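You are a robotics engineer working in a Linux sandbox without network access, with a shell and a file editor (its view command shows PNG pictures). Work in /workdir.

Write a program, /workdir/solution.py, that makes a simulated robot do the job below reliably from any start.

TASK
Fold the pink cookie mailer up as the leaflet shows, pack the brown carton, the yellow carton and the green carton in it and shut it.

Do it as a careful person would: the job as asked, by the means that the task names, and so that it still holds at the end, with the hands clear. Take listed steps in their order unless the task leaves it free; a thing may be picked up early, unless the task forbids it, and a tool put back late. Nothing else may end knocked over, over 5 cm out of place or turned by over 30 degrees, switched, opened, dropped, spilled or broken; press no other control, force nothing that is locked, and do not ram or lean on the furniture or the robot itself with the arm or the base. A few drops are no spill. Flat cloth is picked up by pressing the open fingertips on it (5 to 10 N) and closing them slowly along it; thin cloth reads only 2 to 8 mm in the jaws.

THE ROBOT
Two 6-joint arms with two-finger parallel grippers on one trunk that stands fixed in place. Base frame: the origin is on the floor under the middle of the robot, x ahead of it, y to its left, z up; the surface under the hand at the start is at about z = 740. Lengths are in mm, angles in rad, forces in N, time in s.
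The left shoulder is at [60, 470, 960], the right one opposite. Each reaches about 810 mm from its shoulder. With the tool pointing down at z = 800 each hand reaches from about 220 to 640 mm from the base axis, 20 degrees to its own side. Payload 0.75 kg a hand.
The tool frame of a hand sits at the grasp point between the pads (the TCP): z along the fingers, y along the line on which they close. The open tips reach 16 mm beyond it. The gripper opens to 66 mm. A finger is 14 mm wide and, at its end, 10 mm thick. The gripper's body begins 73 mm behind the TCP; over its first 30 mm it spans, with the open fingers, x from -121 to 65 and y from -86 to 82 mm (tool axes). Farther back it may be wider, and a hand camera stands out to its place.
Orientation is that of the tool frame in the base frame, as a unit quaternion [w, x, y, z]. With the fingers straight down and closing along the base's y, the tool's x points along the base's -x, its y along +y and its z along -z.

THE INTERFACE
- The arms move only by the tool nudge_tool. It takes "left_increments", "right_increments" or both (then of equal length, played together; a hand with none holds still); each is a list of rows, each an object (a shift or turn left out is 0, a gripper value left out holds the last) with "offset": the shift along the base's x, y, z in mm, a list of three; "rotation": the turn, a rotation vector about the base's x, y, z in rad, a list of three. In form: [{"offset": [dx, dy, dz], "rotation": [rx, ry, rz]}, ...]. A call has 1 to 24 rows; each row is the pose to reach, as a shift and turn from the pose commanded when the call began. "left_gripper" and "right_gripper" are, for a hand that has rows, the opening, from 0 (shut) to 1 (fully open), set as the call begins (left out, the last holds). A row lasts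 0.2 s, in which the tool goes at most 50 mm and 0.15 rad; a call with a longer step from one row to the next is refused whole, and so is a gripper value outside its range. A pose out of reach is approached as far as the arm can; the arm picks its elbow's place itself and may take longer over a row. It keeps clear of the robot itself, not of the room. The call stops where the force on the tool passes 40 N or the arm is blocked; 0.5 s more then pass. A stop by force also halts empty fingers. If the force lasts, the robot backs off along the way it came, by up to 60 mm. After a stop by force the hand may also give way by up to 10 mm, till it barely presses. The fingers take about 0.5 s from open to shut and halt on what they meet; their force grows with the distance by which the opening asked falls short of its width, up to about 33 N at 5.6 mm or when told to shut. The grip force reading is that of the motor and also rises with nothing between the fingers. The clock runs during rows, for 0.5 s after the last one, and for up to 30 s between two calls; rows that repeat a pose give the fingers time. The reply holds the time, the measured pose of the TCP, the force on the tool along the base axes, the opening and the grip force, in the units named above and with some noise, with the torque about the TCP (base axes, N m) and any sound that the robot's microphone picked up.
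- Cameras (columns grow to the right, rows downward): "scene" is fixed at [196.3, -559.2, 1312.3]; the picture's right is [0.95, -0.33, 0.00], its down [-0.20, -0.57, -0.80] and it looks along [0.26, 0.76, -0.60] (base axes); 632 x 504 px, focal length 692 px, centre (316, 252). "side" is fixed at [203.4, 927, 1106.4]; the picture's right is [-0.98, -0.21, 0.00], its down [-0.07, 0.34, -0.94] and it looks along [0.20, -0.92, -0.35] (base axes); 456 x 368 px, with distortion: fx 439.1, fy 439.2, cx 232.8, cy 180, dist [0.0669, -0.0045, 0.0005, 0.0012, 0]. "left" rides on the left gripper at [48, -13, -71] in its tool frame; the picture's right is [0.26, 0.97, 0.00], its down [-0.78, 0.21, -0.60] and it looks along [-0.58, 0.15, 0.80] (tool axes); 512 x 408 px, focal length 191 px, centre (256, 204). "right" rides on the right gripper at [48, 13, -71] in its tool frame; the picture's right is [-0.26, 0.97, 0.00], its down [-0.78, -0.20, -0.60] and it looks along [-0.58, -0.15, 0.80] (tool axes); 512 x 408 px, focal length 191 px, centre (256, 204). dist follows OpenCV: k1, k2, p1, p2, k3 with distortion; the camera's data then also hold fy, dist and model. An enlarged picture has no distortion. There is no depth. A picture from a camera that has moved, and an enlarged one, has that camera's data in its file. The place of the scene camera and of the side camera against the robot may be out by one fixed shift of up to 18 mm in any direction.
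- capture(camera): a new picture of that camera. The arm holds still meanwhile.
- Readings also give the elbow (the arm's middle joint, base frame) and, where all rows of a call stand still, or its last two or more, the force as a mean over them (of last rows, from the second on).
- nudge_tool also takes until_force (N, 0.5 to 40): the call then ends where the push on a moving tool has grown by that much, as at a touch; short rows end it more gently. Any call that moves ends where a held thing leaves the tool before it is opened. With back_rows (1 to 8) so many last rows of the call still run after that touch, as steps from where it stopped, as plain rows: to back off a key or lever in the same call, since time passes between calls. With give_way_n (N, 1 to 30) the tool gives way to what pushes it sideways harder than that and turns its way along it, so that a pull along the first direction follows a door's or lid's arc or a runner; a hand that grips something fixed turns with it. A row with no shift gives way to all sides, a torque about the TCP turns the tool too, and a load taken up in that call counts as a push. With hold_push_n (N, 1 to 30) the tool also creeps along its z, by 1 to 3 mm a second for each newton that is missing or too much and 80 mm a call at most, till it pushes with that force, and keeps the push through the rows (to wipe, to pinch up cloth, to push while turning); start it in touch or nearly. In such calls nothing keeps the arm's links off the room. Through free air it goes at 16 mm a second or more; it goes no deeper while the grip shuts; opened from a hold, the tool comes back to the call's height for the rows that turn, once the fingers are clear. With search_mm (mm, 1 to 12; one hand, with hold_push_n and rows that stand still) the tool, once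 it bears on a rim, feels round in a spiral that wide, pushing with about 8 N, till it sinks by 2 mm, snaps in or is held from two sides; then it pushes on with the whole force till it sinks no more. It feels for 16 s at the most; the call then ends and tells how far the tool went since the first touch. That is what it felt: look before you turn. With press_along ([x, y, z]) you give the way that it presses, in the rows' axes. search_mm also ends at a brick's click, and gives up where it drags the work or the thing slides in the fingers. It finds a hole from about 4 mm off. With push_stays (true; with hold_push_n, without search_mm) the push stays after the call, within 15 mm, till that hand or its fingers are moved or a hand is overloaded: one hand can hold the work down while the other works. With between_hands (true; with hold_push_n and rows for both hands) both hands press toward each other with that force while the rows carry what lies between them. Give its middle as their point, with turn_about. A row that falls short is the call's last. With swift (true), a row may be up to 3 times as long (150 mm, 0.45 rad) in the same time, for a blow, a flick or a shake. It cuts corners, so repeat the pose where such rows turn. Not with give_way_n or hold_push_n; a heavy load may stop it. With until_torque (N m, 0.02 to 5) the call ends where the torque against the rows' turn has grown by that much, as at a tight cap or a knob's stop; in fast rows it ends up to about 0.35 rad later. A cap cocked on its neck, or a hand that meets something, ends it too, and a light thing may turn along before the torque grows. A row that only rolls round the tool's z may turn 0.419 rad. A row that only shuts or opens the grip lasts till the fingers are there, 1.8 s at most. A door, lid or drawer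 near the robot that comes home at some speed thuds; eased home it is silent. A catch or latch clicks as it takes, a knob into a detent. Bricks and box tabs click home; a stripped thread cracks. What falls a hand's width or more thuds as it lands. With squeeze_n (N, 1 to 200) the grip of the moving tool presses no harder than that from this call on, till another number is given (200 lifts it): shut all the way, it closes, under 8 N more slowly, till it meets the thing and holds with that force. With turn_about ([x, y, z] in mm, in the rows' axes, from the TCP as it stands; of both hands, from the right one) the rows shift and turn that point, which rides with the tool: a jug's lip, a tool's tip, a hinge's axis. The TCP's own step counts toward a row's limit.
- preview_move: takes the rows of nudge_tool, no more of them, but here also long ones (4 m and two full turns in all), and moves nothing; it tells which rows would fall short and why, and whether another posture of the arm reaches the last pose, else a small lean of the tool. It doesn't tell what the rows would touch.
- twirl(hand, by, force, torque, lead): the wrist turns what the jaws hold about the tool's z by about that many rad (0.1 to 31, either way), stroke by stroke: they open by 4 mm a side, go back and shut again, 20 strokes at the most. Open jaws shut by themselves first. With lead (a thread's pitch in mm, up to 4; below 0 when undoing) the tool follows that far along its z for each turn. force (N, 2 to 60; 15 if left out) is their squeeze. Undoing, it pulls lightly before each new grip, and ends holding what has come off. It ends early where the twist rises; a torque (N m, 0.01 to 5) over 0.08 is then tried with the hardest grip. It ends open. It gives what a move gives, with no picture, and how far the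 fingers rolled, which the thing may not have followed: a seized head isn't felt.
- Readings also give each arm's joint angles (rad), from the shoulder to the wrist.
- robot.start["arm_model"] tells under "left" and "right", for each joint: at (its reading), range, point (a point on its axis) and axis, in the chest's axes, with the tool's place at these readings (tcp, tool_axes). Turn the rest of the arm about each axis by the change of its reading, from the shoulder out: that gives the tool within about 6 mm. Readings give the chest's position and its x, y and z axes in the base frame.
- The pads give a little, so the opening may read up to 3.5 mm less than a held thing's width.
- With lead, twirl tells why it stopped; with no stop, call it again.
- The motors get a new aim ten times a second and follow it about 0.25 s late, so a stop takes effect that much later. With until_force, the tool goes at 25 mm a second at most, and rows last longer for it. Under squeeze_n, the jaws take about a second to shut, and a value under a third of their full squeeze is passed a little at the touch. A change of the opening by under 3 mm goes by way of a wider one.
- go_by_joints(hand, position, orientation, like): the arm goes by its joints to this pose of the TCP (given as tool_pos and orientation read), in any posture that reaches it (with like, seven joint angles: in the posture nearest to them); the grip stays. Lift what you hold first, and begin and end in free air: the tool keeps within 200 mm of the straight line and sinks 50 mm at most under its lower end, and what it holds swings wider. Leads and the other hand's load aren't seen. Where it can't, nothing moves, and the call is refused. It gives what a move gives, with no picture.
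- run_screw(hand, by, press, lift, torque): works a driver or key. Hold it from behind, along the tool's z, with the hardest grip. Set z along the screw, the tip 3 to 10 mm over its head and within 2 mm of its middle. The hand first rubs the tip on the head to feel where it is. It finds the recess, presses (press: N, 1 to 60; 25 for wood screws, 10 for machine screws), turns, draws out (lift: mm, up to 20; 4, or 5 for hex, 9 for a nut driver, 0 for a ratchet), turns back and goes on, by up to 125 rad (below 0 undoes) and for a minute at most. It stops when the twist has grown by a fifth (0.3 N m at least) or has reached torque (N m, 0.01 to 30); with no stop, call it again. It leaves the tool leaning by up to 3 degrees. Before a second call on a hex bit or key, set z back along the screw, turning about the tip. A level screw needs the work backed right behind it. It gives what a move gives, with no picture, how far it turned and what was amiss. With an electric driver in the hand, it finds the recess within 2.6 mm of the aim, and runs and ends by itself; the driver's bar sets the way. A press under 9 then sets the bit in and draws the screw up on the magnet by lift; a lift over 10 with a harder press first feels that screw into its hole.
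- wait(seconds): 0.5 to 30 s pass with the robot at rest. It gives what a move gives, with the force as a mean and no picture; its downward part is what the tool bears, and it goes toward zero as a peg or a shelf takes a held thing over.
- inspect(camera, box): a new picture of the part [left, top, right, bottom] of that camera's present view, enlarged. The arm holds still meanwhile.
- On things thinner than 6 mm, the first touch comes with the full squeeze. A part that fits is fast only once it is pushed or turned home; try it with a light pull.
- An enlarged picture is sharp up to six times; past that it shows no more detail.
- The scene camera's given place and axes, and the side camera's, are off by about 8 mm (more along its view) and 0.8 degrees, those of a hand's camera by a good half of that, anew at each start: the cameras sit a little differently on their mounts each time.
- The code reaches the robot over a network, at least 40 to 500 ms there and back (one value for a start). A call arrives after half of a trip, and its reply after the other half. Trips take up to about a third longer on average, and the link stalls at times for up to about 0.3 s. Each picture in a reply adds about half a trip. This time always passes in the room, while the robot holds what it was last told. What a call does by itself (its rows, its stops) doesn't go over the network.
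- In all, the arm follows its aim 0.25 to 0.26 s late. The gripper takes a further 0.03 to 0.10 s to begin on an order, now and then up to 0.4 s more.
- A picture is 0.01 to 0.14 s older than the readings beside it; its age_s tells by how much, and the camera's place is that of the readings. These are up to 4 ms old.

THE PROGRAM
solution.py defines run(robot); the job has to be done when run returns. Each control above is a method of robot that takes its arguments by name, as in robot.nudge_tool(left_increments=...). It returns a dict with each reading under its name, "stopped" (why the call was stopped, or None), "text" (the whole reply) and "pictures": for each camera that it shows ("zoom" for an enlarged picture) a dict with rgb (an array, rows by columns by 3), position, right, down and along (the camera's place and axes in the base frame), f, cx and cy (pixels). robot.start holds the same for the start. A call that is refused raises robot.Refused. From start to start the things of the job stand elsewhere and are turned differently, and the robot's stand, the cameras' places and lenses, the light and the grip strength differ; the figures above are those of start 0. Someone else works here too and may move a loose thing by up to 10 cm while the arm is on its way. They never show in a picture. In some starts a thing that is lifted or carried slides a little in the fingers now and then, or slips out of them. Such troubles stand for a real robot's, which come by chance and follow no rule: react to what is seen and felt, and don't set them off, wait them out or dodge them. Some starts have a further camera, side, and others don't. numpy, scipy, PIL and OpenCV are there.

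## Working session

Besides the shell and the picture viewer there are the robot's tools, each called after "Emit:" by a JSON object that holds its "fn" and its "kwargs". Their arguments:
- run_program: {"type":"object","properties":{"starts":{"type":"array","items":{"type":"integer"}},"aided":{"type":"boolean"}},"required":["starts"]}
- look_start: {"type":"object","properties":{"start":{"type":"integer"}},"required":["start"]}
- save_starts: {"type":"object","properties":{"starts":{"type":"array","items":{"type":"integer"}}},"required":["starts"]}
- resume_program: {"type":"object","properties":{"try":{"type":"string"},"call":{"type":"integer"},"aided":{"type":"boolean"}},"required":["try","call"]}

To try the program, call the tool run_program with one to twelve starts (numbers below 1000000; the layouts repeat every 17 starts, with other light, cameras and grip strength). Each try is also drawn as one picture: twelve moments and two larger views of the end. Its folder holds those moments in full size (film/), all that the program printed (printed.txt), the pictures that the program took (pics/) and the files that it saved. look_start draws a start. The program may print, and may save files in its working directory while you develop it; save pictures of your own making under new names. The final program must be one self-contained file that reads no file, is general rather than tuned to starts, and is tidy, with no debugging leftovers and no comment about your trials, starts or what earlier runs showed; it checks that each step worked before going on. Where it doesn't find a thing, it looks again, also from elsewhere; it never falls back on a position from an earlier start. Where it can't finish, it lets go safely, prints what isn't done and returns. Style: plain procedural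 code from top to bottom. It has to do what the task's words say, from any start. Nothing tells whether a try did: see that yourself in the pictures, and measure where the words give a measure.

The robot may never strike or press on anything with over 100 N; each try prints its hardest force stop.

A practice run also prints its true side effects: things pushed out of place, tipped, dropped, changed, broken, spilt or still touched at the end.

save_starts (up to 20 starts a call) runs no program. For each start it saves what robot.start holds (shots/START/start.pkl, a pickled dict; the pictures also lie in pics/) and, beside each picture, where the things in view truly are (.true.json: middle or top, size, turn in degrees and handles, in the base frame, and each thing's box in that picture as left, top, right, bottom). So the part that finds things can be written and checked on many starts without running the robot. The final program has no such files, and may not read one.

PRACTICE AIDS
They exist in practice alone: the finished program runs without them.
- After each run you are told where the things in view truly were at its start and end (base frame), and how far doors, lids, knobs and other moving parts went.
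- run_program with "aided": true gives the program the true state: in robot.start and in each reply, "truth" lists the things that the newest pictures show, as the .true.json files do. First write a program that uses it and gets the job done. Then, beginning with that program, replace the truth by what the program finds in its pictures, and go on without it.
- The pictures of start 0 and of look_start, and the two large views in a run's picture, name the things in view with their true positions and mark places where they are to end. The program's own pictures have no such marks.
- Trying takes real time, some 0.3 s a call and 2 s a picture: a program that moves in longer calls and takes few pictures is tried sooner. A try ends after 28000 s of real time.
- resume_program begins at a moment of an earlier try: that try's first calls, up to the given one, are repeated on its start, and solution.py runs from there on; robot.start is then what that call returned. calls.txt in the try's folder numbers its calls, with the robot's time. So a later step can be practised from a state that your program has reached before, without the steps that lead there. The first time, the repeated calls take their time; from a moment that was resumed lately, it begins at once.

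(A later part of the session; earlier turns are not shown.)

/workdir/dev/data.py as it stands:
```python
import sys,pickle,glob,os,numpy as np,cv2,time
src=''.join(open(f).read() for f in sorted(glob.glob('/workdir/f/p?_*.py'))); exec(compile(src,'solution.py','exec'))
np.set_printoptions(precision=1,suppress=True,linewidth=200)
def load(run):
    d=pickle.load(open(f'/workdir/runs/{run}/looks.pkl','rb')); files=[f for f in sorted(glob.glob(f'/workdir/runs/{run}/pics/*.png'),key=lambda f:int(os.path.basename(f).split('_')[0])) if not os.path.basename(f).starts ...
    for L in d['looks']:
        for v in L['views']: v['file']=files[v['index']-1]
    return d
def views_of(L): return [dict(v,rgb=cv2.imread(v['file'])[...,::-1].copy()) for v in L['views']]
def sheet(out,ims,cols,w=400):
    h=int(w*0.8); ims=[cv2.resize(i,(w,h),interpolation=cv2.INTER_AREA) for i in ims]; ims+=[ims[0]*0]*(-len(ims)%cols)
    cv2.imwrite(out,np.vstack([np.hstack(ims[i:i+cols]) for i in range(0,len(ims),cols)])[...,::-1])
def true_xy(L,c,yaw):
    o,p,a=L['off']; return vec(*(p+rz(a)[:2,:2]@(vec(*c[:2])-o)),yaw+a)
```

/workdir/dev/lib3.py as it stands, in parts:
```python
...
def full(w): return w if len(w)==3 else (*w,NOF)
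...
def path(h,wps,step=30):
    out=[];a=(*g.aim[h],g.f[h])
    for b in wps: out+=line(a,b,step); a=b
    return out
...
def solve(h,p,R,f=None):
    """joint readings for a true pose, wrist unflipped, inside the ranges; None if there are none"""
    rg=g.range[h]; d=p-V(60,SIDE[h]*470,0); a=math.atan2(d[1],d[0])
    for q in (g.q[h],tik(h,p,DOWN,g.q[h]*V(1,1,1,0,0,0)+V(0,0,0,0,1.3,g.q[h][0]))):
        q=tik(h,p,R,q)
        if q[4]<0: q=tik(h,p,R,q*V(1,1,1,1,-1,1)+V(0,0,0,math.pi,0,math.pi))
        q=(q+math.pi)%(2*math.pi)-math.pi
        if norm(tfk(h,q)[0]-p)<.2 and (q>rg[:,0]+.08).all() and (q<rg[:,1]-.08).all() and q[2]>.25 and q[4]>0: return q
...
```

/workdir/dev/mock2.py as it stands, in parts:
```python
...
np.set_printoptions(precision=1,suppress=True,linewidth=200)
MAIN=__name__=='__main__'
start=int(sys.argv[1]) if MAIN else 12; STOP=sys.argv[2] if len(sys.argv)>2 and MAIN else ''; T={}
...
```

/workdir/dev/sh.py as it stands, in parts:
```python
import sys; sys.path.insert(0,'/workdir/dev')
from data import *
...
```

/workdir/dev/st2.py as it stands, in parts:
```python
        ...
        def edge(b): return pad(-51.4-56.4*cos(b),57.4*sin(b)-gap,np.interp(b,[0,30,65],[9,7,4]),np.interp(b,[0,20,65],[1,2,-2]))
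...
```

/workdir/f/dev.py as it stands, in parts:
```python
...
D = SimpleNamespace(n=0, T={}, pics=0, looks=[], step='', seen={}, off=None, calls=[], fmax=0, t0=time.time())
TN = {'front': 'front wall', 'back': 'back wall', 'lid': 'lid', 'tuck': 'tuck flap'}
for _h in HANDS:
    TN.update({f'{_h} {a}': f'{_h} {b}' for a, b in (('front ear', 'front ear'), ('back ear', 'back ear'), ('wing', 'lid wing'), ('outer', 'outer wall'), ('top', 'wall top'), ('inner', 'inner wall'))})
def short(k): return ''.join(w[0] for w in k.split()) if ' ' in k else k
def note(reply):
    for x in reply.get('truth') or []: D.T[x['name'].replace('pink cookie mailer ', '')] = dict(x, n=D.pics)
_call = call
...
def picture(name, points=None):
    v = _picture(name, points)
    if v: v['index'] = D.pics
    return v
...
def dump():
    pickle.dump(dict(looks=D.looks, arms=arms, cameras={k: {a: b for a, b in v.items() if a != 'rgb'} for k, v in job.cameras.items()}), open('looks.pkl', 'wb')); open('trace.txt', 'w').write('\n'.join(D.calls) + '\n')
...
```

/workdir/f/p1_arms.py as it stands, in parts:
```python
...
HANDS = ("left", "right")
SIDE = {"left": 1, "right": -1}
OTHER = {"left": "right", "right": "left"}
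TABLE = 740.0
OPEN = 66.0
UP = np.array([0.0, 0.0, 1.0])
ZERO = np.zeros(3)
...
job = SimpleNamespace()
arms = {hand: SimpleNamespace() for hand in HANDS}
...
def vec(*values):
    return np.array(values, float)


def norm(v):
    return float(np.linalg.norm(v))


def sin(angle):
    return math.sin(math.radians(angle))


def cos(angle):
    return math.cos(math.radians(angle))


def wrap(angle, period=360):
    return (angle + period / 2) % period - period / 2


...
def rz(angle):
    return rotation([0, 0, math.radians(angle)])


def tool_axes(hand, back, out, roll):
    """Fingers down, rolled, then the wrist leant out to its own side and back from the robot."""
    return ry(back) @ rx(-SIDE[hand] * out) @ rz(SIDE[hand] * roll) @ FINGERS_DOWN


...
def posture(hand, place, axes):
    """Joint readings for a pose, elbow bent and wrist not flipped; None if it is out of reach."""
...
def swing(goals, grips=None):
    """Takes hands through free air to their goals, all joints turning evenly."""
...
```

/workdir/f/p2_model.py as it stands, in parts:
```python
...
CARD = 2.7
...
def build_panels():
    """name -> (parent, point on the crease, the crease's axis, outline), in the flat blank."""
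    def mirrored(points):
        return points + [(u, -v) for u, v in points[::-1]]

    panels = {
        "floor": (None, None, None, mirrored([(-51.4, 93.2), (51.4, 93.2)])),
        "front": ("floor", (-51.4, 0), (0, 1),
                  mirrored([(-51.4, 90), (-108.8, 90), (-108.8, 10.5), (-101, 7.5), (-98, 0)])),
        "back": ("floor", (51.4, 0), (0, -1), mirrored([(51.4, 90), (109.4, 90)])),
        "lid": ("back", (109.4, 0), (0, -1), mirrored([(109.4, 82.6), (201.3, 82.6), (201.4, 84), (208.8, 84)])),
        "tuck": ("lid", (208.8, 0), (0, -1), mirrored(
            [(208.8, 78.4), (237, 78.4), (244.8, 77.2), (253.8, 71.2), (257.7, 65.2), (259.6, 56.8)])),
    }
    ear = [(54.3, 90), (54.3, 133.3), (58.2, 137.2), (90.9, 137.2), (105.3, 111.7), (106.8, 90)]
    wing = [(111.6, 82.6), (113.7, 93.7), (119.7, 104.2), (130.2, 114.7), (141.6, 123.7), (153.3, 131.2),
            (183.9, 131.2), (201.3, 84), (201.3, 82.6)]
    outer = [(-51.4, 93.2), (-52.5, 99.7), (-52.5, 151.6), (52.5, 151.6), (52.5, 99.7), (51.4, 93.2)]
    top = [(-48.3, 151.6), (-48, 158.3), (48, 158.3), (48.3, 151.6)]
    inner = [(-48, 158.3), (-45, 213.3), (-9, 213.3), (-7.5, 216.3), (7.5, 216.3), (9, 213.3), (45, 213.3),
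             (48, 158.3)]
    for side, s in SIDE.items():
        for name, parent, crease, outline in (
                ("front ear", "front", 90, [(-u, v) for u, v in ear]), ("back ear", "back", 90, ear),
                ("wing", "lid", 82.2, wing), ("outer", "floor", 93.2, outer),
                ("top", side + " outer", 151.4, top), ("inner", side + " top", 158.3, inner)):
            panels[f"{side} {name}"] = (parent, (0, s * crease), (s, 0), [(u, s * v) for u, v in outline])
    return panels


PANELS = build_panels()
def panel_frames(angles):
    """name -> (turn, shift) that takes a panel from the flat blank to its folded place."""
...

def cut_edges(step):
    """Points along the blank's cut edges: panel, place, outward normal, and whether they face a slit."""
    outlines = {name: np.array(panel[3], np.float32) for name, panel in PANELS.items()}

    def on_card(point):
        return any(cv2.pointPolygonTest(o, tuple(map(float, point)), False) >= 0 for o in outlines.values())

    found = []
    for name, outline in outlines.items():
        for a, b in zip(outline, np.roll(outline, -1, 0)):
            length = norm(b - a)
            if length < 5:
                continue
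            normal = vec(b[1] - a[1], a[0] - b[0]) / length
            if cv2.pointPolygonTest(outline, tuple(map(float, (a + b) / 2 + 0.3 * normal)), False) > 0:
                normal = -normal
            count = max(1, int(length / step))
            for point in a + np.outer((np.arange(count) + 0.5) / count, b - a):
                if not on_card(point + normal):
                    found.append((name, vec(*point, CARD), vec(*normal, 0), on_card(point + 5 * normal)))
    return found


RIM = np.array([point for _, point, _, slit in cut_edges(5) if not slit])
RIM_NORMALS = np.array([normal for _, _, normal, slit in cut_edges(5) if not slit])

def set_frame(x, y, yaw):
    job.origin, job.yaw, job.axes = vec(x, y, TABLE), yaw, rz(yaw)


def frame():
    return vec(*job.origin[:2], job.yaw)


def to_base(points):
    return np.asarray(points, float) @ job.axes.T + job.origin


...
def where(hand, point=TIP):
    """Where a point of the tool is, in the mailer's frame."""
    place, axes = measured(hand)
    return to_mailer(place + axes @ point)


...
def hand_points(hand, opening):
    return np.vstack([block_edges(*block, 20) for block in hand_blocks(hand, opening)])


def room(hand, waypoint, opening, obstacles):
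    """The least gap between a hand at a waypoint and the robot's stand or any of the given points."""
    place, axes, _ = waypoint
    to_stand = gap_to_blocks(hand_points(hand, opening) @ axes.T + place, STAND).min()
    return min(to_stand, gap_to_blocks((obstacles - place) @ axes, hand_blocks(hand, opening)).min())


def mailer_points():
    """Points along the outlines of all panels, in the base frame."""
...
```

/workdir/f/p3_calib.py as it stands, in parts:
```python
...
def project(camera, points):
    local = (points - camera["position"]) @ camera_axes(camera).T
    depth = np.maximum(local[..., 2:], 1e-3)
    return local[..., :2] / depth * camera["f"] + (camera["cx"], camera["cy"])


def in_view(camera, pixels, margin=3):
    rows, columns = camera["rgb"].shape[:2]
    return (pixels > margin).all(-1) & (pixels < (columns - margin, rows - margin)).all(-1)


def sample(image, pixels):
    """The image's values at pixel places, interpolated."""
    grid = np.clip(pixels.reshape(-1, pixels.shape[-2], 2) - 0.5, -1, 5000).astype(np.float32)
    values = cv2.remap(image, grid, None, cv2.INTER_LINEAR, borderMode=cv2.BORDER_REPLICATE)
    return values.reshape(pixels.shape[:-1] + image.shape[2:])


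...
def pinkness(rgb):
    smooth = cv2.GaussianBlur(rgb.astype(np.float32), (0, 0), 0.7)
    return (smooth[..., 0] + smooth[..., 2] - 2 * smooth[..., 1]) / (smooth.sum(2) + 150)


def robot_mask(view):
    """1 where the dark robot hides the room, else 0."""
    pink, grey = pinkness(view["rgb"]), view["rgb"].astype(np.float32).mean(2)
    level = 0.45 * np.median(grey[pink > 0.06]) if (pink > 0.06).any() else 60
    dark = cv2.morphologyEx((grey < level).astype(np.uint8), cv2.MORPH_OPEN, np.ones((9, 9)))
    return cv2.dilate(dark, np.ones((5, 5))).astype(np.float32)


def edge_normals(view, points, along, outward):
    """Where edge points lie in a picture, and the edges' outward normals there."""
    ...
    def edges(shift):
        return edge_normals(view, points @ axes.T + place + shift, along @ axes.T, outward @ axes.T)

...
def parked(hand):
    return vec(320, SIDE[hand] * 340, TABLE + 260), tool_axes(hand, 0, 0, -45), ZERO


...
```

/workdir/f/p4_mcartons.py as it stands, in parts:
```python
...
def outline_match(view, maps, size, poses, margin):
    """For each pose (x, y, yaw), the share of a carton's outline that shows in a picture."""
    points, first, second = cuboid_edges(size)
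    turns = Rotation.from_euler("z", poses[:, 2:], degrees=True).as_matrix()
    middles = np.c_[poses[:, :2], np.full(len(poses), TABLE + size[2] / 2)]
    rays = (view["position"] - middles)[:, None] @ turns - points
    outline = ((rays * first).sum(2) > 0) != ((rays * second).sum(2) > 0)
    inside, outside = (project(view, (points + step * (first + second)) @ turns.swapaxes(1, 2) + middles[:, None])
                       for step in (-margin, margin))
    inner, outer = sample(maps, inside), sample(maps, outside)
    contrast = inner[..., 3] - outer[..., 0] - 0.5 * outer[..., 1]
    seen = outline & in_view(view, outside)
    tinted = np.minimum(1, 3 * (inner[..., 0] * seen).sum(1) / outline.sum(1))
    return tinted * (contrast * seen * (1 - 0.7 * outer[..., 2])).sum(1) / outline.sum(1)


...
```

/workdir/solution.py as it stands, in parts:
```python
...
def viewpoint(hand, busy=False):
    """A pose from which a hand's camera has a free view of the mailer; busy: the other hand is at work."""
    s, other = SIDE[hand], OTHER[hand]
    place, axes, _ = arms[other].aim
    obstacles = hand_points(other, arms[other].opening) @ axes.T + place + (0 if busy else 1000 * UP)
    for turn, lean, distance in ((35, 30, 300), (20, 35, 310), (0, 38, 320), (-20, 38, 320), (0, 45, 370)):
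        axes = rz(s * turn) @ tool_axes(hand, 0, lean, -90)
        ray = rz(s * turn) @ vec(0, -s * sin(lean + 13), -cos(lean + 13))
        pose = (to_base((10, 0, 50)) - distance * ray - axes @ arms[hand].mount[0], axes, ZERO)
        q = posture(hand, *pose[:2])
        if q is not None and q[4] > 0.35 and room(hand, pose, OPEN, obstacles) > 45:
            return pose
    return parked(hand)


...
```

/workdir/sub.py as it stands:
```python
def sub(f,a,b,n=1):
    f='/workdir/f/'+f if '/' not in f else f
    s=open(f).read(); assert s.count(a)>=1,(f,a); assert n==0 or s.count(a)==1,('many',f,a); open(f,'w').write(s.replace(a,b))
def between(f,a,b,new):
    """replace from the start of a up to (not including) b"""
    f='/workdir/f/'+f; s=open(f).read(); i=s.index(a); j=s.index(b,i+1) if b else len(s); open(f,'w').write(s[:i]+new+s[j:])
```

View /workdir/v/s.png

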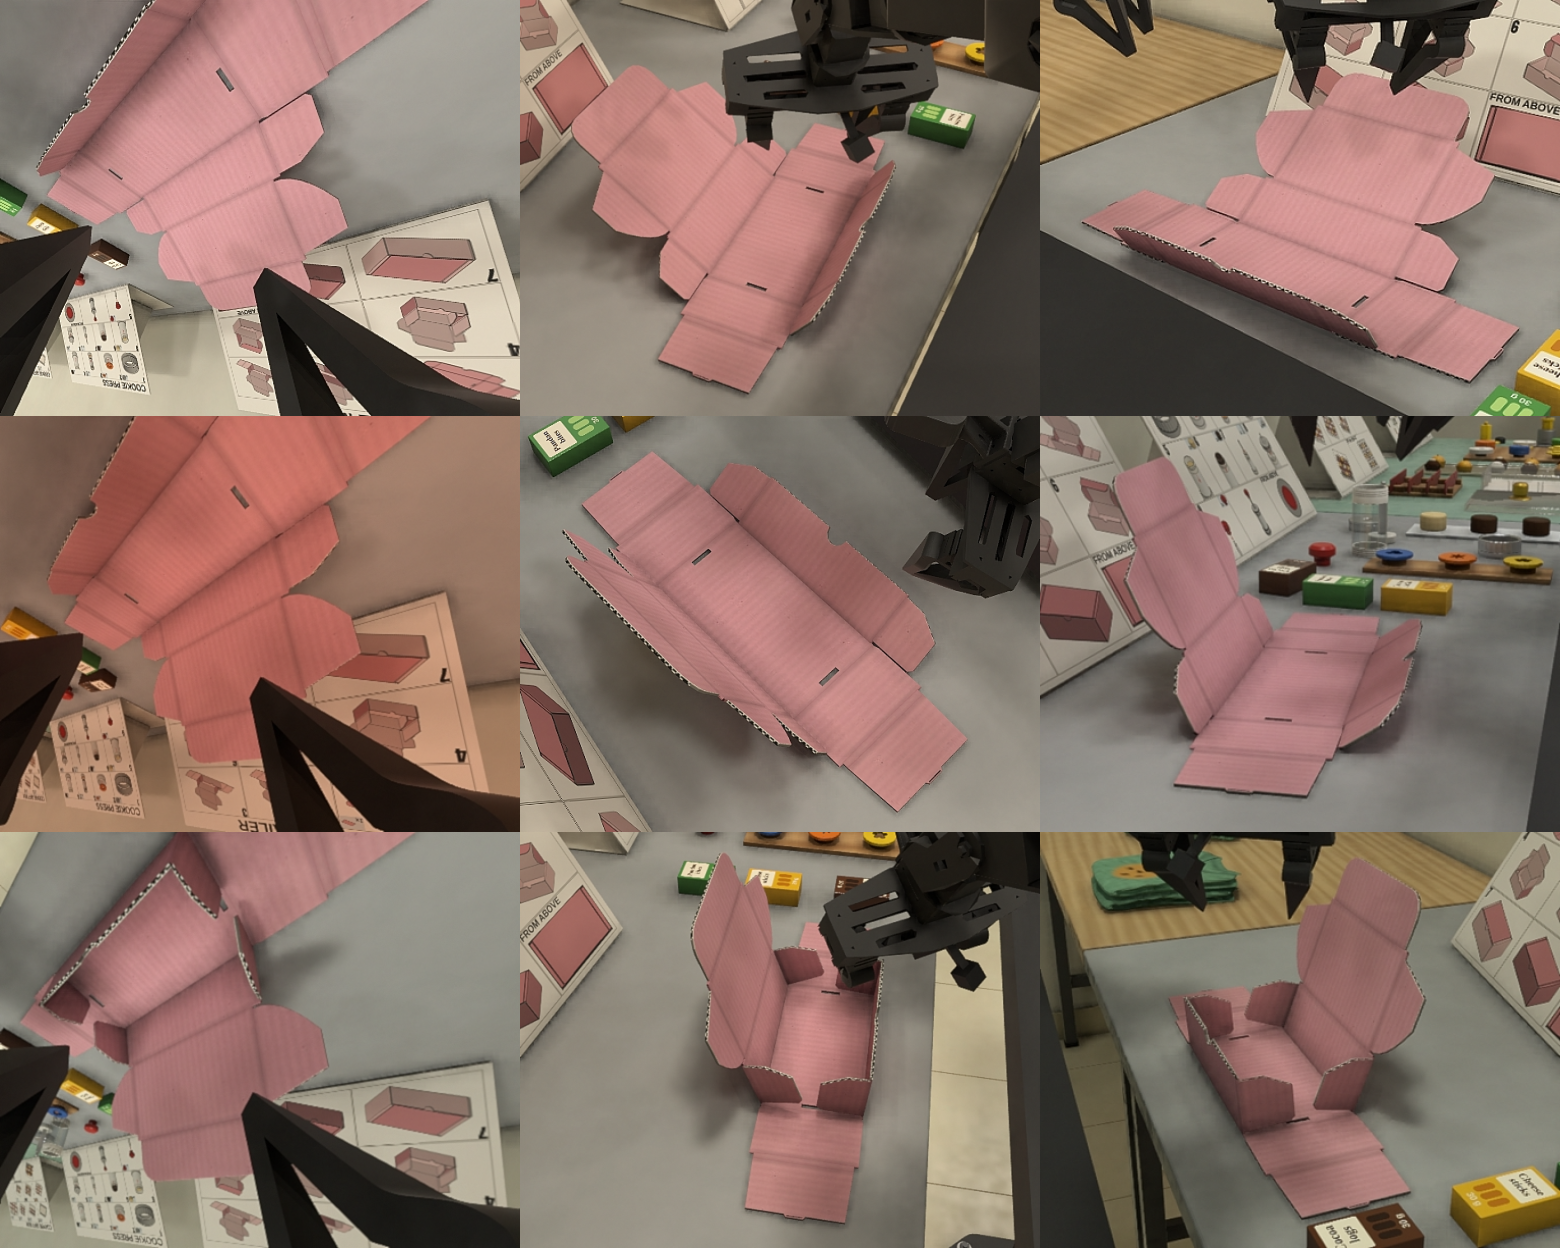

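```bash
cd /workdir; ls runs/103_start12/film; awk '/==== raise_front/{c++} c==1' runs/103_start12/trace.txt | grep -v "picture:" | sed -n '/ carry:/,$p' | head -34 | cut -d' ' -f1,2,4- | cut -c1-160 | awk 'NR<10 || NR>17'; echo;  awk '/==== raise_front/{c++} c==1' runs/103_start8/trace.txt | grep -v "picture:" | sed -n '/ carry:/,$p' | head -26 | cut -d' ' -f1,2,4- | cut -c1-160 | awk 'NR<8 || NR>16'; grep "back wall" runs/103_start12/printed.txt | head -3
```

```text
00_0s.png
01_26s.png
02_56s.png
03_101s.png
04_137s.png
05_174s.png
06_205s.png
07_261s.png
08_332s.png
09_417s.png
10_521s.png
11_616s.png
174 t363 r tip[-40.3 -58.1  30.7] err[2.6 3.3 4.2] F[ 4.5  6.  -0.9] w2.5 
175 t366 r tip[-41.4 -59.1  30.4] err[1.6 2.4 4. ] F[ 0.9  5.1 -0.7] w2.5 
176 t368 l tip[-72.7  87.2 219.1] err[ 0.2 -1.3 -0.3] F[0.2 0.  2.1] w65.9 
     front=107 [290.8  27.1 -13.5]
180 t372 l tip[89.3 63.7 53.4] err[-1.1  0.6 -0.6] F[-6.   2.8  2.3] w0.0 
     front=107 [290.8  27.1 -13.5]
183 t375 l tip[90.8 63.3 16.6] err[ 0.5  0.3 -0.4] F[-4.8  2.4  1.8] w0.0 
184 t378 l tip[90.6 63.5  5.1] err[ 0.2  0.5 -3.9] F[ 7.8 -4.7 15. ] w0.0 
185 t384 l tip[90.  63.6  4.7] err[-0.5  0.7 -4.3] F[ 5.3 -3.3 13.6] w0.0 r tip[ 27.3 -60.5 124.8] err[-30.6   1.1  -5.1] F[-6.1 -2.8  0. ] w2.8 
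194 t411 r tip[-51.2 -60.3  30.1] err[0.5 1.2 2.2] F[1.1 0.9 2.7] w2.4 
195 t412 r tip[-51.4 -61.2  29.1] err[0.1 0.3 1.2] F[-4.  -4.6  2.1] w2.4 
196 t414 r tip[-50.9 -61.7  28.7] err[ 0.7 -0.2  0.8] F[-1.9 -3.1  2.2] w49.6 
197 t415 r tip[-50.2 -81.   84.2] err[1.3 3.  0.7] F[ 2.4  4.2 -2.3] w49.6 
198 t417 r tip[ -51.3 -152.2  135.3] err[0.2 1.7 1.8] F[ 3.   4.  -1.6] w49.6 
199 t419 l tip[-48.6 105.  220.3] err[ 0.4 -1.   0.8] F[ 3.1 -3.4  0.4] w66.2 r tip[ -49.1 -104.2  222. ] err[-0.1  1.3  2.8] F[ 0.1 -0.4 -2.5] w66.1 
     front=55 back=74 [378.6  17.9   2.5]
==== crease_front
204 t425 l tip[ -6.8 112.4  50.7] err[-3.2 -1.5  0.1] F[-3.3  3.1  0. ] w0.0 
     front=55 back=74 [378.6  17.9   2.5]
207 t428 l tip[ -6.  114.2  12.6] err[-2.3  0.3 -1. ] F[ 0.1 -0.2  2.1] w0.0 
208 t430 l tip[ -4.7 114.2   4.5] err[-1.2  0.3 -1.2] F[ 2.5 -4.1 15.2] w0.0 
209 t434 r tip[-113.6  -30.3   84.8] err[-0.2 -0.2 -0.2] F[-3.7 -5.  -0.3] w0.0 
210 t436 r tip[-113.7  -29.1   22.7] err[-0.4  1.   0.7] F[0.8 2.1 1.9] w0.0 
211 t441 l tip[ -6.1 115.2   4. ] err[-2.5  1.2 -1.7] F[ 3.6  1.5 16.6] w0.0 r tip[-12.8 -30.7  24.8] err[-2.6 -0.5  4.5] F[-12.1 -11.7  17. ] w0.0 
212 t452 
213 t455 l tip[ -5.9 115.    4.4] err[-2.3  1.1 -1.3] F[-4.7  6.5 12. ] w0.0 r tip[-74.2 -27.1  46.5] err[0.9 3.  0.8] F[ 4.9  5.9 -0.5] w0.0 

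171 t340 r tip[-40.4 -58.7  32.2] err[1.7 2.4 3.4] F[ 4.9  5.9 -1.4] w2.7 
172 t343 r tip[-41.7 -58.1  32.2] err[0.6 3.  3.4] F[ 1.6  4.6 -1.8] w2.7 
173 t345 l tip[-73.   87.6 218.6] err[-1.  -1.5 -1.4] F[ 0.1 -0.5  1.6] w65.8 
     front=108 [292.3  27.9 -13. ]
177 t347 l tip[90.8 63.3 52.8] err[ 0.4  0.2 -1.2] F[-6.7  2.9  1.5] w0.0 
     front=108 [292.3  27.9 -13. ]
180 t349 l tip[92.8 62.7 16.7] err[ 2.3 -0.3 -0.4] F[-3.9  1.6  1.8] w0.0 
190 t379 r tip[-18.1 -55.3 105.2] err[-1.6  2.5  2.6] F[-4.  -4.8  2.1] w2.7 
191 t381 r tip[-50.5 -54.1  34.3] err[1.1 3.7 3.9] F[ 0.7 -0.6  2.5] w2.7 
192 t383 r tip[-52.4 -54.5  32.9] err[-0.8  3.3  2.6] F[-4.7 -3.5  3.6] w2.7 
193 t384 r tip[-51.9 -54.6  33.1] err[-0.3  3.2  2.8] F[-0.7 -0.4 -0.3] w49.6 
194 t385 r tip[-52.2 -79.   87.2] err[-0.6  1.3  1.3] F[ 2.8  4.1 -1.4] w49.6 
195 t387 r tip[ -52.5 -147.5  137.7] err[-0.9  2.9  1.8] F[ 3.2  2.9 -1.9] w49.6 
196 t389 l tip[-48.8 106.6 220.6] err[-0.9  0.4  0.6] F[ 3.3 -2.8  0.6] w66.0 r tip[ -47.6 -101.5  221. ] err[0.7 3.7 1.6] F[ 0.4 -0.4 -2.5] w65.8 
     front=36 back=74 lfe=-4 [392.2  25.2   6. ]
==== crease_front
201 t393 l tip[ -5.5 113.   50.5] err[-1.9 -0.9 -0.1] F[-2.7  4.5  0.8] w0.2 
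```

```bash
cd /workdir; python3 - <<'E'
from sub import *
sub('p2_model.py','''def cut_edges(step):
    """Points along the blank's cut edges: panel, place, outward normal, and whether they face a slit."""''','''def panel_edges(step):
    """Points along the panels' outlines: panel, place, outward normal, and "crease", "slit" or "rim"."""''')
sub('p2_model.py','''                if not on_card(point + normal):
                    found.append((name, vec(*point, CARD), vec(*normal, 0), on_card(point + 5 * normal)))
''','''                kind = "crease" if on_card(point + normal) else "slit" if on_card(point + 5 * normal) else "rim"
                found.append((name, vec(*point, CARD), vec(*normal, 0), kind))
''')
between('p2_model.py','RIM = np.array(','def set_frame','''RIM = np.array([point for _, point, _, kind in panel_edges(5) if kind == "rim"])
RIM_NORMALS = np.array([normal for _, _, normal, kind in panel_edges(5) if kind == "rim"])


''')
E
cat > f/p4_look.py <<'E'


# ---------------------------------------------------------------- fitting the mailer to pictures
#
# A shape is the mailer's x, y and yaw, followed by the angles of its folds.

NAMES = list(PANELS)
OUTLINES = [np.array(panel[3]) for panel in PANELS.values()]
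EDGES = panel_edges(6)
EDGE_PANELS = np.array([NAMES.index(edge[0]) for edge in EDGES])
EDGE_POINTS, EDGE_NORMALS, EDGE_KINDS = (np.array([edge[i] for edge in EDGES]) for i in (1, 2, 3))


def hangs_on(name, other):
    return name is not None and (name == other or hangs_on(PANELS[name][0], other))


HANGS_ON = np.array([[hangs_on(name, other) for other in NAMES] for name in NAMES])


def draw_blank():
    """A map of the flat blank, 1 mm to the cell with the origin at (300, 300): each cell's panel, or -1."""
    cells = np.full((600, 600), -1, np.int16)
    for i, outline in enumerate(OUTLINES):
        cv2.fillPoly(cells, [np.round(outline + 300).astype(np.int32)], i)
    return cells


BLANK = draw_blank()


def shape_now():
    return np.r_[frame(), [job.angles[name] for name in NAMES[1:]]]


def unfold(shape):
    """The turns and shifts that take the panels from the flat blank to their places in the base frame."""
    turns, shifts = map(np.array, zip(*panel_frames(dict(zip(NAMES[1:], shape[3:]))).values()))
    return rz(shape[2]) @ turns, shifts @ rz(shape[2]).T + vec(*shape[:2], TABLE)


def prepare(view):
    """Adds to a view what the fit needs: where it shows card, and the tones whose steps are edges."""
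    pink, hidden = pinkness(view["rgb"]), robot_mask(view)
    plain, card = np.median(pink[pink < 0.045]), np.median(np.r_[pink[pink > 0.06], 0.1])
    pink = (pink - plain) / (card - plain)
    grey = np.log(cv2.GaussianBlur(view["rgb"].astype(np.float32).mean(2), (0, 0), 0.7) + 10)
    view["card"] = (np.clip(5 * pink - 2.2, -1, 1) * (1 - hidden)).astype(np.float32)
    view["coarse"] = cv2.resize(view["card"], None, fx=0.5, fy=0.5, interpolation=cv2.INTER_AREA)
    view["tones"] = np.dstack([np.minimum(pink, 0.9), grey, hidden]).astype(np.float32)
    view["scale"] = norm(view["position"] - to_base((0, 0, 30))) / view["f"]


def cover(view, turns, shifts):
    """The area of card less the area of anything else that a picture shows within the mailer's outline."""
    mask = np.zeros(view["coarse"].shape, np.uint8)
    for outline, turn, shift in zip(OUTLINES, turns, shifts):
        pixels = project(view, outline @ turn[:, :2].T + turn[:, 2] * CARD / 2 + shift)
        cv2.fillPoly(mask, [np.clip(4 * pixels - 4, -1e5, 1e5).astype(np.int32)], 1, shift=3)
    return cv2.mean(view["coarse"], mask)[0] * cv2.countNonZero(mask) * 4 * view["scale"] ** 2


def edges_in_sight(view, turns, shifts, wanted):
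    """The wanted edge points that a camera has in sight: their panels, places, pixels and normals."""
    eyes = np.einsum("pi,pij->pj", view["position"] - shifts, turns)
    panels, flat, outward = EDGE_PANELS[wanted], EDGE_POINTS[wanted], EDGE_NORMALS[wanted]
    inside = eyes[panels, 2] > CARD / 2
    flat[:, 2] = CARD * inside
    points = np.einsum("nij,nj->ni", turns[panels], flat) + shifts[panels]
    local = (points - shifts[:, None]) @ turns
    rays = eyes[:, None] - local
    share = (CARD / 2 - local[..., 2]) / (rays[..., 2] + 1e-9)
    cells = np.clip(local[..., :2] + share[..., None] * rays[..., :2] + 300.5, 0, 599).astype(int)
    covered = (BLANK[cells[..., 1], cells[..., 0]] == np.arange(len(NAMES))[:, None]) & (share > 0.002)
    steep = np.abs(eyes[:, 2]) > 0.1 * np.linalg.norm(view["position"] - job.origin)
    kinds = EDGE_KINDS[wanted]
    ok = ~covered.any(0) & steep[panels] & (kinds != "slit") & ((kinds == "rim") | ~inside)
    outward = np.einsum("nij,nj->ni", turns[panels], outward)[ok]
    panels, points = panels[ok], points[ok]
    pixels, normals = edge_normals(view, points, np.cross(outward, turns[panels, :, 2]), outward)
    ok = in_view(view, pixels)
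    return panels[ok], points[ok], pixels[ok], normals[ok]


def edge_matches(view, pixels, normals, span):
    """The best edge within span mm along each normal: its offset in pixels, and its strength from -1 to 1."""
    steps = np.arange(-round(span / view["scale"]) - 2, round(span / view["scale"]) + 3)
    pink, grey, hidden = sample(view["tones"], pixels[:, None] + normals[:, None] * steps[:, None]).transpose(2, 0, 1)
    strength = np.clip(pink[:, :-2] - pink[:, 2:], 0, None) / 0.3
    strength += np.minimum(np.abs(grey[:, :-2] - grey[:, 2:]) / 0.12, 1)
    strength *= np.clip(3 * pink[:, :-2] - 0.5, 0, 1) * (1 - 0.3 * np.abs(steps[1:-1]) / steps[-2])
    rows, best = np.arange(len(pixels)), strength[:, 1:-1].argmax(1) + 1
    before, peak, after = (strength[rows, best + k] for k in (-1, 0, 1))
    offset = steps[1:-1][best] + np.clip((after - before) / (2 * (2 * peak - before - after) + 1e-6), -0.5, 0.5)
    return offset, np.clip(2 * peak - 1, -1, 1) * (hidden.max(1) < 0.5)


def fit_of(views, shape, panel=0):
    """How well a shape suits the pictures, by its outline and by the edges that hang on one panel."""
    turns, shifts = unfold(shape)
    total = 0
    for view in views:
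        _, _, pixels, normals = edges_in_sight(view, turns, shifts, HANGS_ON[EDGE_PANELS, panel])
        total += cover(view, turns, shifts)
        if len(pixels):
            total += 24 * edge_matches(view, pixels, normals, 2.5)[1].sum()
    return total


def search_pose(views, shape):
    """The shape moved to where most of its panels fall on card in the pictures."""
    rows, columns = np.nonzero(BLANK[::17, ::17] >= 0)
    panels, flat = BLANK[::17, ::17][rows, columns], np.c_[columns * 17 - 300, rows * 17 - 300, 0 * rows]
    turns, shifts = unfold(np.r_[0, 0, 0, shape[3:]])
    points = np.einsum("nij,nj->ni", turns[panels], flat) + shifts[panels]
    pose = shape[:3]
    for step, count, turn, turn_count in ((20, 6, 10, 4), (6, 3, 3, 3), (2.5, 2, 1.2, 2)):
        ticks = step * np.arange(-count, count + 1)
        places = pose[:2] + np.array(list(itertools.product(ticks, ticks)))
        found = []
        for yaw in pose[2] + turn * np.arange(-turn_count, turn_count + 1):
            moved = points @ rz(yaw).T + np.c_[places, np.zeros(len(places))][:, None]
            scores = -0.02 * np.linalg.norm(places - shape[:2], axis=1)
            for view in views:
                pixels = project(view, moved)
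                scores = scores + ((sample(view["card"], pixels) - 0.4) * in_view(view, pixels)).sum(1)
            found.append((scores.max(), *places[scores.argmax()], yaw))
        pose = np.array(max(found)[1:])
    return np.r_[pose, shape[3:]]


def scan_fold(views, shape, panel, expected):
    """The shape with one fold at the angle that suits best; leaving the expected angle has to be earned."""
    name, column = NAMES[panel], panel + 2
    top = 93 if name.split()[-1] in ("back", "outer") else 125
    angles = [shape[column], expected[column], *np.arange(-42 if "ear" in name else 0, top, 6)]
    trials = [np.r_[shape[:column], angle, shape[column + 1:]] for angle in angles]
    stake = 100 if name in job.changed else 400
    return max(trials, key=lambda trial: fit_of(views, trial, panel)
               - stake * min(1, abs(trial[column] - expected[column]) / 15))


def refine(views, shape, spans=(9, 6, 4, 2.5, 2.5)):
    """Draws a shape onto the edges near it; each camera may look a little aside."""
    start, count = shape, len(shape)
    spread = np.r_[20, 20, 10, np.full(count - 3, 5)]
    spread = np.r_[spread, np.repeat([0.4 if view["name"] in HANDS else 2.5 for view in views], 2)]
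    x = np.r_[shape, np.zeros(2 * len(views))]
    for span in spans:
        turns, shifts = unfold(x[:count])
        axes = np.array([UP] + [turn @ vec(*PANELS[name][2], 0) for name, turn in zip(NAMES[1:], turns[1:])])
        pivots = np.array([shifts[0]] + [turn @ vec(*PANELS[name][1], CARD / 2) + shift
                                         for name, turn, shift in zip(NAMES[1:], turns[1:], shifts[1:])])
        slopes, misses = [], []
        for i, view in enumerate(views):
            panels, points, pixels, normals = edges_in_sight(view, turns, shifts, EDGE_PANELS >= 0)
            if len(panels):
                aside = slice(count + 2 * i, count + 2 * i + 2)
                offset, strength = edge_matches(view, pixels + x[aside] / view["scale"], normals, span)
                gain = np.einsum("knj,nj->nk", project(view, points + np.eye(3)[:, None]) - pixels, normals)
                swings = np.radians(np.cross(axes, points[:, None] - pivots)) * HANGS_ON[panels, :, None]
                slope = np.zeros((len(panels), len(x)))
                slope[:, :count] = np.c_[gain[:, :2], np.einsum("npk,nk->np", swings, gain)] * view["scale"]
                slope[:, aside] = normals
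                slopes.append(slope[strength > 0])
                misses.append(offset[strength > 0] * view["scale"])
        if not slopes:
            break
        slope, miss, step = np.vstack(slopes), np.concatenate(misses), np.zeros(len(x))
        for _ in range(4):
            weight = 0.3 / (1 + ((miss - slope @ step) / (span / 3)) ** 2) ** 2
            step = np.linalg.solve(slope.T * weight @ slope + np.diag(spread ** -2.0), slope.T * weight @ miss
                                   + (np.r_[start, np.zeros(2 * len(views))] - x) / spread ** 2)
        x = x + step
    return x[:count]


def best_place(views, shape):
    trials = [refine(views, shape), refine(views, search_pose(views, shape))]
    return max(trials, key=lambda trial: fit_of(views, trial))


def fit_mailer(views):
    """The shape that the pictures show, starting from the one expected."""
    expected = shape = shape_now()
    for name in NAMES[1:]:
        if name in job.changed:
            shape = scan_fold(views, shape, NAMES.index(name), expected)
    shape = max(best_place(views, expected), best_place(views, shape), key=lambda trial: fit_of(views, trial))
    for _ in range(3):
        before = shape
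        for panel in range(1, len(NAMES)):
            shape = scan_fold(views, shape, panel, expected)
        if np.abs(shape - before).max() < 7:
            break
        shape = best_place(views, shape)
    return refine(views, shape, (4, 2.5, 2.5))


# ---------------------------------------------------------------- looking at the mailer

def viewpoint(hand, busy=False):
    """A pose from which a hand's camera has a free view of the mailer; busy: the other hand is at work."""
    s, other = SIDE[hand], OTHER[hand]
    place, axes, _ = arms[other].aim
    obstacles = hand_points(other, arms[other].opening) @ axes.T + place + (0 if busy else 1000 * UP)
    for turn, lean, distance in ((35, 30, 300), (20, 35, 310), (0, 38, 320), (-20, 38, 320), (0, 45, 370)):
        axes = rz(s * turn) @ tool_axes(hand, 0, lean, -90)
        ray = rz(s * turn) @ vec(0, -s * sin(lean + 13), -cos(lean + 13))
        pose = (to_base((10, 0, 50)) - distance * ray - axes @ arms[hand].mount[0], axes, ZERO)
        q = posture(hand, *pose[:2])
        if q is not None and q[4] > 0.35 and room(hand, pose, OPEN, obstacles) > 45:
            return pose
    return parked(hand)


def expect(angles):
    job.angles.update(angles)
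    job.changed.update(angles)


def views_of_mailer(cameras):
    points = mailer_points()
    points = np.vstack([points + 25 * way for way in np.vstack([np.eye(3), -np.eye(3)])])
    views = [picture(name, points) for name in cameras]
    return [view for view in views if view]


def look(hands=HANDS):
    swing({hand: viewpoint(hand, len(hands) == 1) for hand in hands}, {hand: OPEN for hand in hands})
    track(views_of_mailer([name for name in job.trusted if name in hands or name not in HANDS]))


def confirm(hand):
    track(views_of_mailer([hand, "scene"]), True)


def track(views, quick=False):
    pass
E
cat > dev/ev_t.py <<'E'
import os; os.environ['OMP_NUM_THREADS']=os.environ['OPENBLAS_NUM_THREADS']='1'
import sys; sys.path.insert(0,'/workdir/dev')
from data import *
cv2.setNumThreads(1)
TN={'front':'front wall','back':'back wall','lid':'lid','tuck':'tuck flap'}
for h in HANDS: TN.update({f'{h} {a}':f'{h} {b}' for a,b in (('front ear','front ear'),('back ear','back ear'),('wing','lid wing'),('outer','outer wall'),('top','wall top'),('inner','inner wall'))})
def short(k): return ''.join(w[0] for w in k.split()) if ' ' in k else k
def setup(L,noside=False):
    set_frame(*L['frame']); job.angles=dict(L['angles']); job.changed=set(L['changed'])
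    V=[v for v in views_of(L) if not(noside and v['name']=='side')]
    for v in V: prepare(v)
    return V
def truth(L):
    n=min(v['index'] for v in L['views']); T=L['T']; m=T['pink cookie mailer']; p=true_xy(L,m['centre'],m['yaw']+90); p[2]=wrap(p[2])
    if m['n']<n: p[:]=np.nan
    return np.r_[p,[T[TN[k]]['now'] if TN[k] in T and T[TN[k]]['n']>=n else np.nan for k in NAMES[1:]]]
def draw(V,shape):
    ims=[]; turns,shifts=unfold(shape)
    for v in V:
        im=cv2.resize(v['rgb'],None,fx=2,fy=2); _,_,px,nm=edges_in_sight(v,turns,shifts,EDGE_PANELS>=0)
        if len(px):
            o,s=edge_matches(v,px,nm,2.5)
            for p,k in zip(px,s): cv2.circle(im,tuple((2*p).astype(int)),3,(0,255,0) if k>0 else (0,0,255) if k<0 else (255,255,0),-1)
        ims.append(im)
    return ims
def one(a):
    run,i,L,noside=a; V=setup(L,noside); t=time.time(); s=fit_mailer(V); return run,L['n'],L['step'],len(V),s,truth(L),time.time()-t,shape_now()
if __name__=='__main__':
    from multiprocessing import Pool
    noside='ns' in sys.argv; runs=[os.path.basename(r) for a in sys.argv[1:] if a!='ns' for r in sorted(glob.glob('/workdir/runs/'+a))]
    jobs=[(run,i,L,noside) for run in runs for i,L in enumerate(load(run)['looks']) if L['kind']=='track' and not L['quick']]
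    R=Pool(2).map(one,jobs,1); pickle.dump(R,open('/tmp/R.pkl','wb')); E=[]
    for run in runs:
        Q=[r for r in R if r[0]==run]; med=np.nanmedian([r[4][:3]-r[5][:3] for r in Q],0)
        for _,n,step,k,s,t,dt,pr in Q:
            e=s-t; e[:3]-=med; E.append(e); lim=np.r_[5,5,2,np.full(len(NAMES)-1,9)]
            bad=[f"{short((['x','y','yaw']+NAMES[1:])[j])} {s[j]:.0f}/{t[j]:.0f}" for j in np.where(np.abs(e)>lim)[0]]
            bad+=[f"{short(NAMES[j-2])}? {s[j]:.0f}<-{pr[j]:.0f}" for j in range(3,len(s)) if np.isnan(t[j]) and abs(s[j]-pr[j])>12]
            if bad: print(run[-2:],n,step[:12],k,', '.join(bad))
        print(run,len(Q),'bias',med,'time %.1f'%np.mean([r[6] for r in Q]))
    print('p90',dict(zip(map(short,['x','y','yaw']+NAMES[1:]),np.nanpercentile(np.abs(E),90,axis=0).round(1).tolist())))
E
time python3 dev/ev_t.py 103_start8 103_start12 2>&1 | tail -40
```

```text
t8 303 shut_side le 3 lt 99/47, li 48/100
t8 330 shut_side le 4 lo 101/47, lt 122/32, li 124/69, back? 72<-86
t8 341 shut_side le 3 li 58/69
t8 372 shut_side le 3 li 60/69
103_start8 17 bias [1.7 0.1 0.1] time 10.7
12 203 raise_front_ 4 back? 36<-74
12 221 crease_front 4 back? 35<-74
12 273 raise_front_ 3 x 291/283, front 103/93
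12 282 raise_front_ 4 x 271/278, lfe 0/89, back? 1<-34
103_start12 14 bias [ 0.7 -1.6  0.2] time 8.9
p90 {'x': 2.5, 'y': 1.8, 'yaw': 0.5, 'front': 4.3, 'back': 2.0, 'lid': 0.8, 'tuck': 2.6, 'lfe': 2.4, 'lbe': 2.0, 'lw': 1.1, 'lo': 3.0, 'lt': 8.4, 'li': 27.8, 'rfe': 2.0, 'rbe': 2.2, 'rw': 1.3, 'ro': 1.8, 'rt': 1.8, 'ri': 3.1}
real	2m41.164s
user	5m9.269s
sys	0m1.067s
```

```bash
cd /workdir; cat > dev/vt.py <<'E'
import sys; sys.path.insert(0,'/workdir/dev')
from ev_t import *
ims=[]
for a in sys.argv[1:]:
    run,n=a.split(':')
    for L in load(run)['looks']:
        if L['kind']=='track' and L['n']==int(n):
            V=setup(L); s=fit_mailer(V); print(shape_now(),s,truth(L),sep='\n'); ims+=draw(V,s)
sheet('v/s.png',ims,4 if len(ims)>4 else 2,480 if len(ims)>4 else 600)
E
python3 - <<'E'
import sys; sys.path.insert(0,'/workdir/dev')
from ev_t import *
import cProfile,pstats
L=[L for L in load('103_start8')['looks'] if L['n']==277][0]; V=setup(L); print(len(EDGES))
cProfile.run('fit_mailer(V)','/tmp/p'); pstats.Stats('/tmp/p').sort_stats('cumtime').print_stats(16)
E
python3 dev/vt.py 103_start12:282 103_start8:330
```

```text
851
Mon Dec 21 21:34:56 2026    /tmp/p

         897527 function calls in 8.855 seconds

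   Ordered by: cumulative time
   List reduced from 134 to 16 due to restriction <16>

   ncalls  tottime  percall  cumtime  percall filename:lineno(function)
        1    0.000    0.000    8.855    8.855 {built-in method builtins.exec}
        1    0.000    0.000    8.855    8.855 <string>:1(<module>)
        1    0.000    0.000    8.855    8.855 solution.py:1076(fit_mailer)
       27    0.002    0.000    6.804    0.252 {built-in method builtins.max}
      447    0.081    0.000    6.795    0.015 solution.py:991(fit_of)
       18    0.002    0.000    6.641    0.369 solution.py:1025(scan_fold)
      441    0.006    0.000    6.621    0.015 solution.py:1032(<lambda>)
     1788    1.085    0.001    3.091    0.002 solution.py:947(cover)
     1880    1.265    0.001    2.591    0.001 solution.py:956(edges_in_sight)
        2    0.000    0.000    2.084    1.042 solution.py:1071(best_place)
    36296    1.531    0.000    1.722    0.000 solution.py:581(project)
        2    0.076    0.038    1.349    0.674 solution.py:1003(search_pose)
     1752    0.455    0.000    0.926    0.001 solution.py:978(edge_matches)
        5    0.087    0.017    0.682    0.136 solution.py:1036(refine)
      472    0.053    0.000    0.591    0.001 solution.py:929(unfold)


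[283.3  47.3   2.5  92.9  33.6  -0.1   0.   89.4  82.8   1.2   0.2   0.4  -0.1  -0.8   0.7   0.6   2.8  -0.1   0.1]
[271.3  37.7  -0.4  84.    0.6  -1.2   0.7   0.   83.5   1.    2.8   3.4   1.2   0.    2.2   1.7   2.2   7.8  -5.1]
[278.1  39.5  -0.5  78.8   nan   nan   nan  89.4  82.7   nan  -0.    0.6  -0.1  -1.4   0.6   nan   0.4  -0.1   0.1]
[377.2  24.4  -1.   90.   86.   -0.    0.   89.2  88.7   0.9  88.4  92.   87.   88.   78.7   0.4   0.2   0.3  -0. ]
[369.2  33.1  -4.1  89.8  71.9  -0.4   2.8  90.5  88.    1.4 100.6 122.3 123.7  87.6  67.9   0.2  -1.    2.8   2.1]
[367.3  31.6  -4.    nan   nan  -0.    0.   88.1  82.1   0.8  46.7  31.9  69.4  86.7  66.9  -0.8   nan   nan   nan]
```

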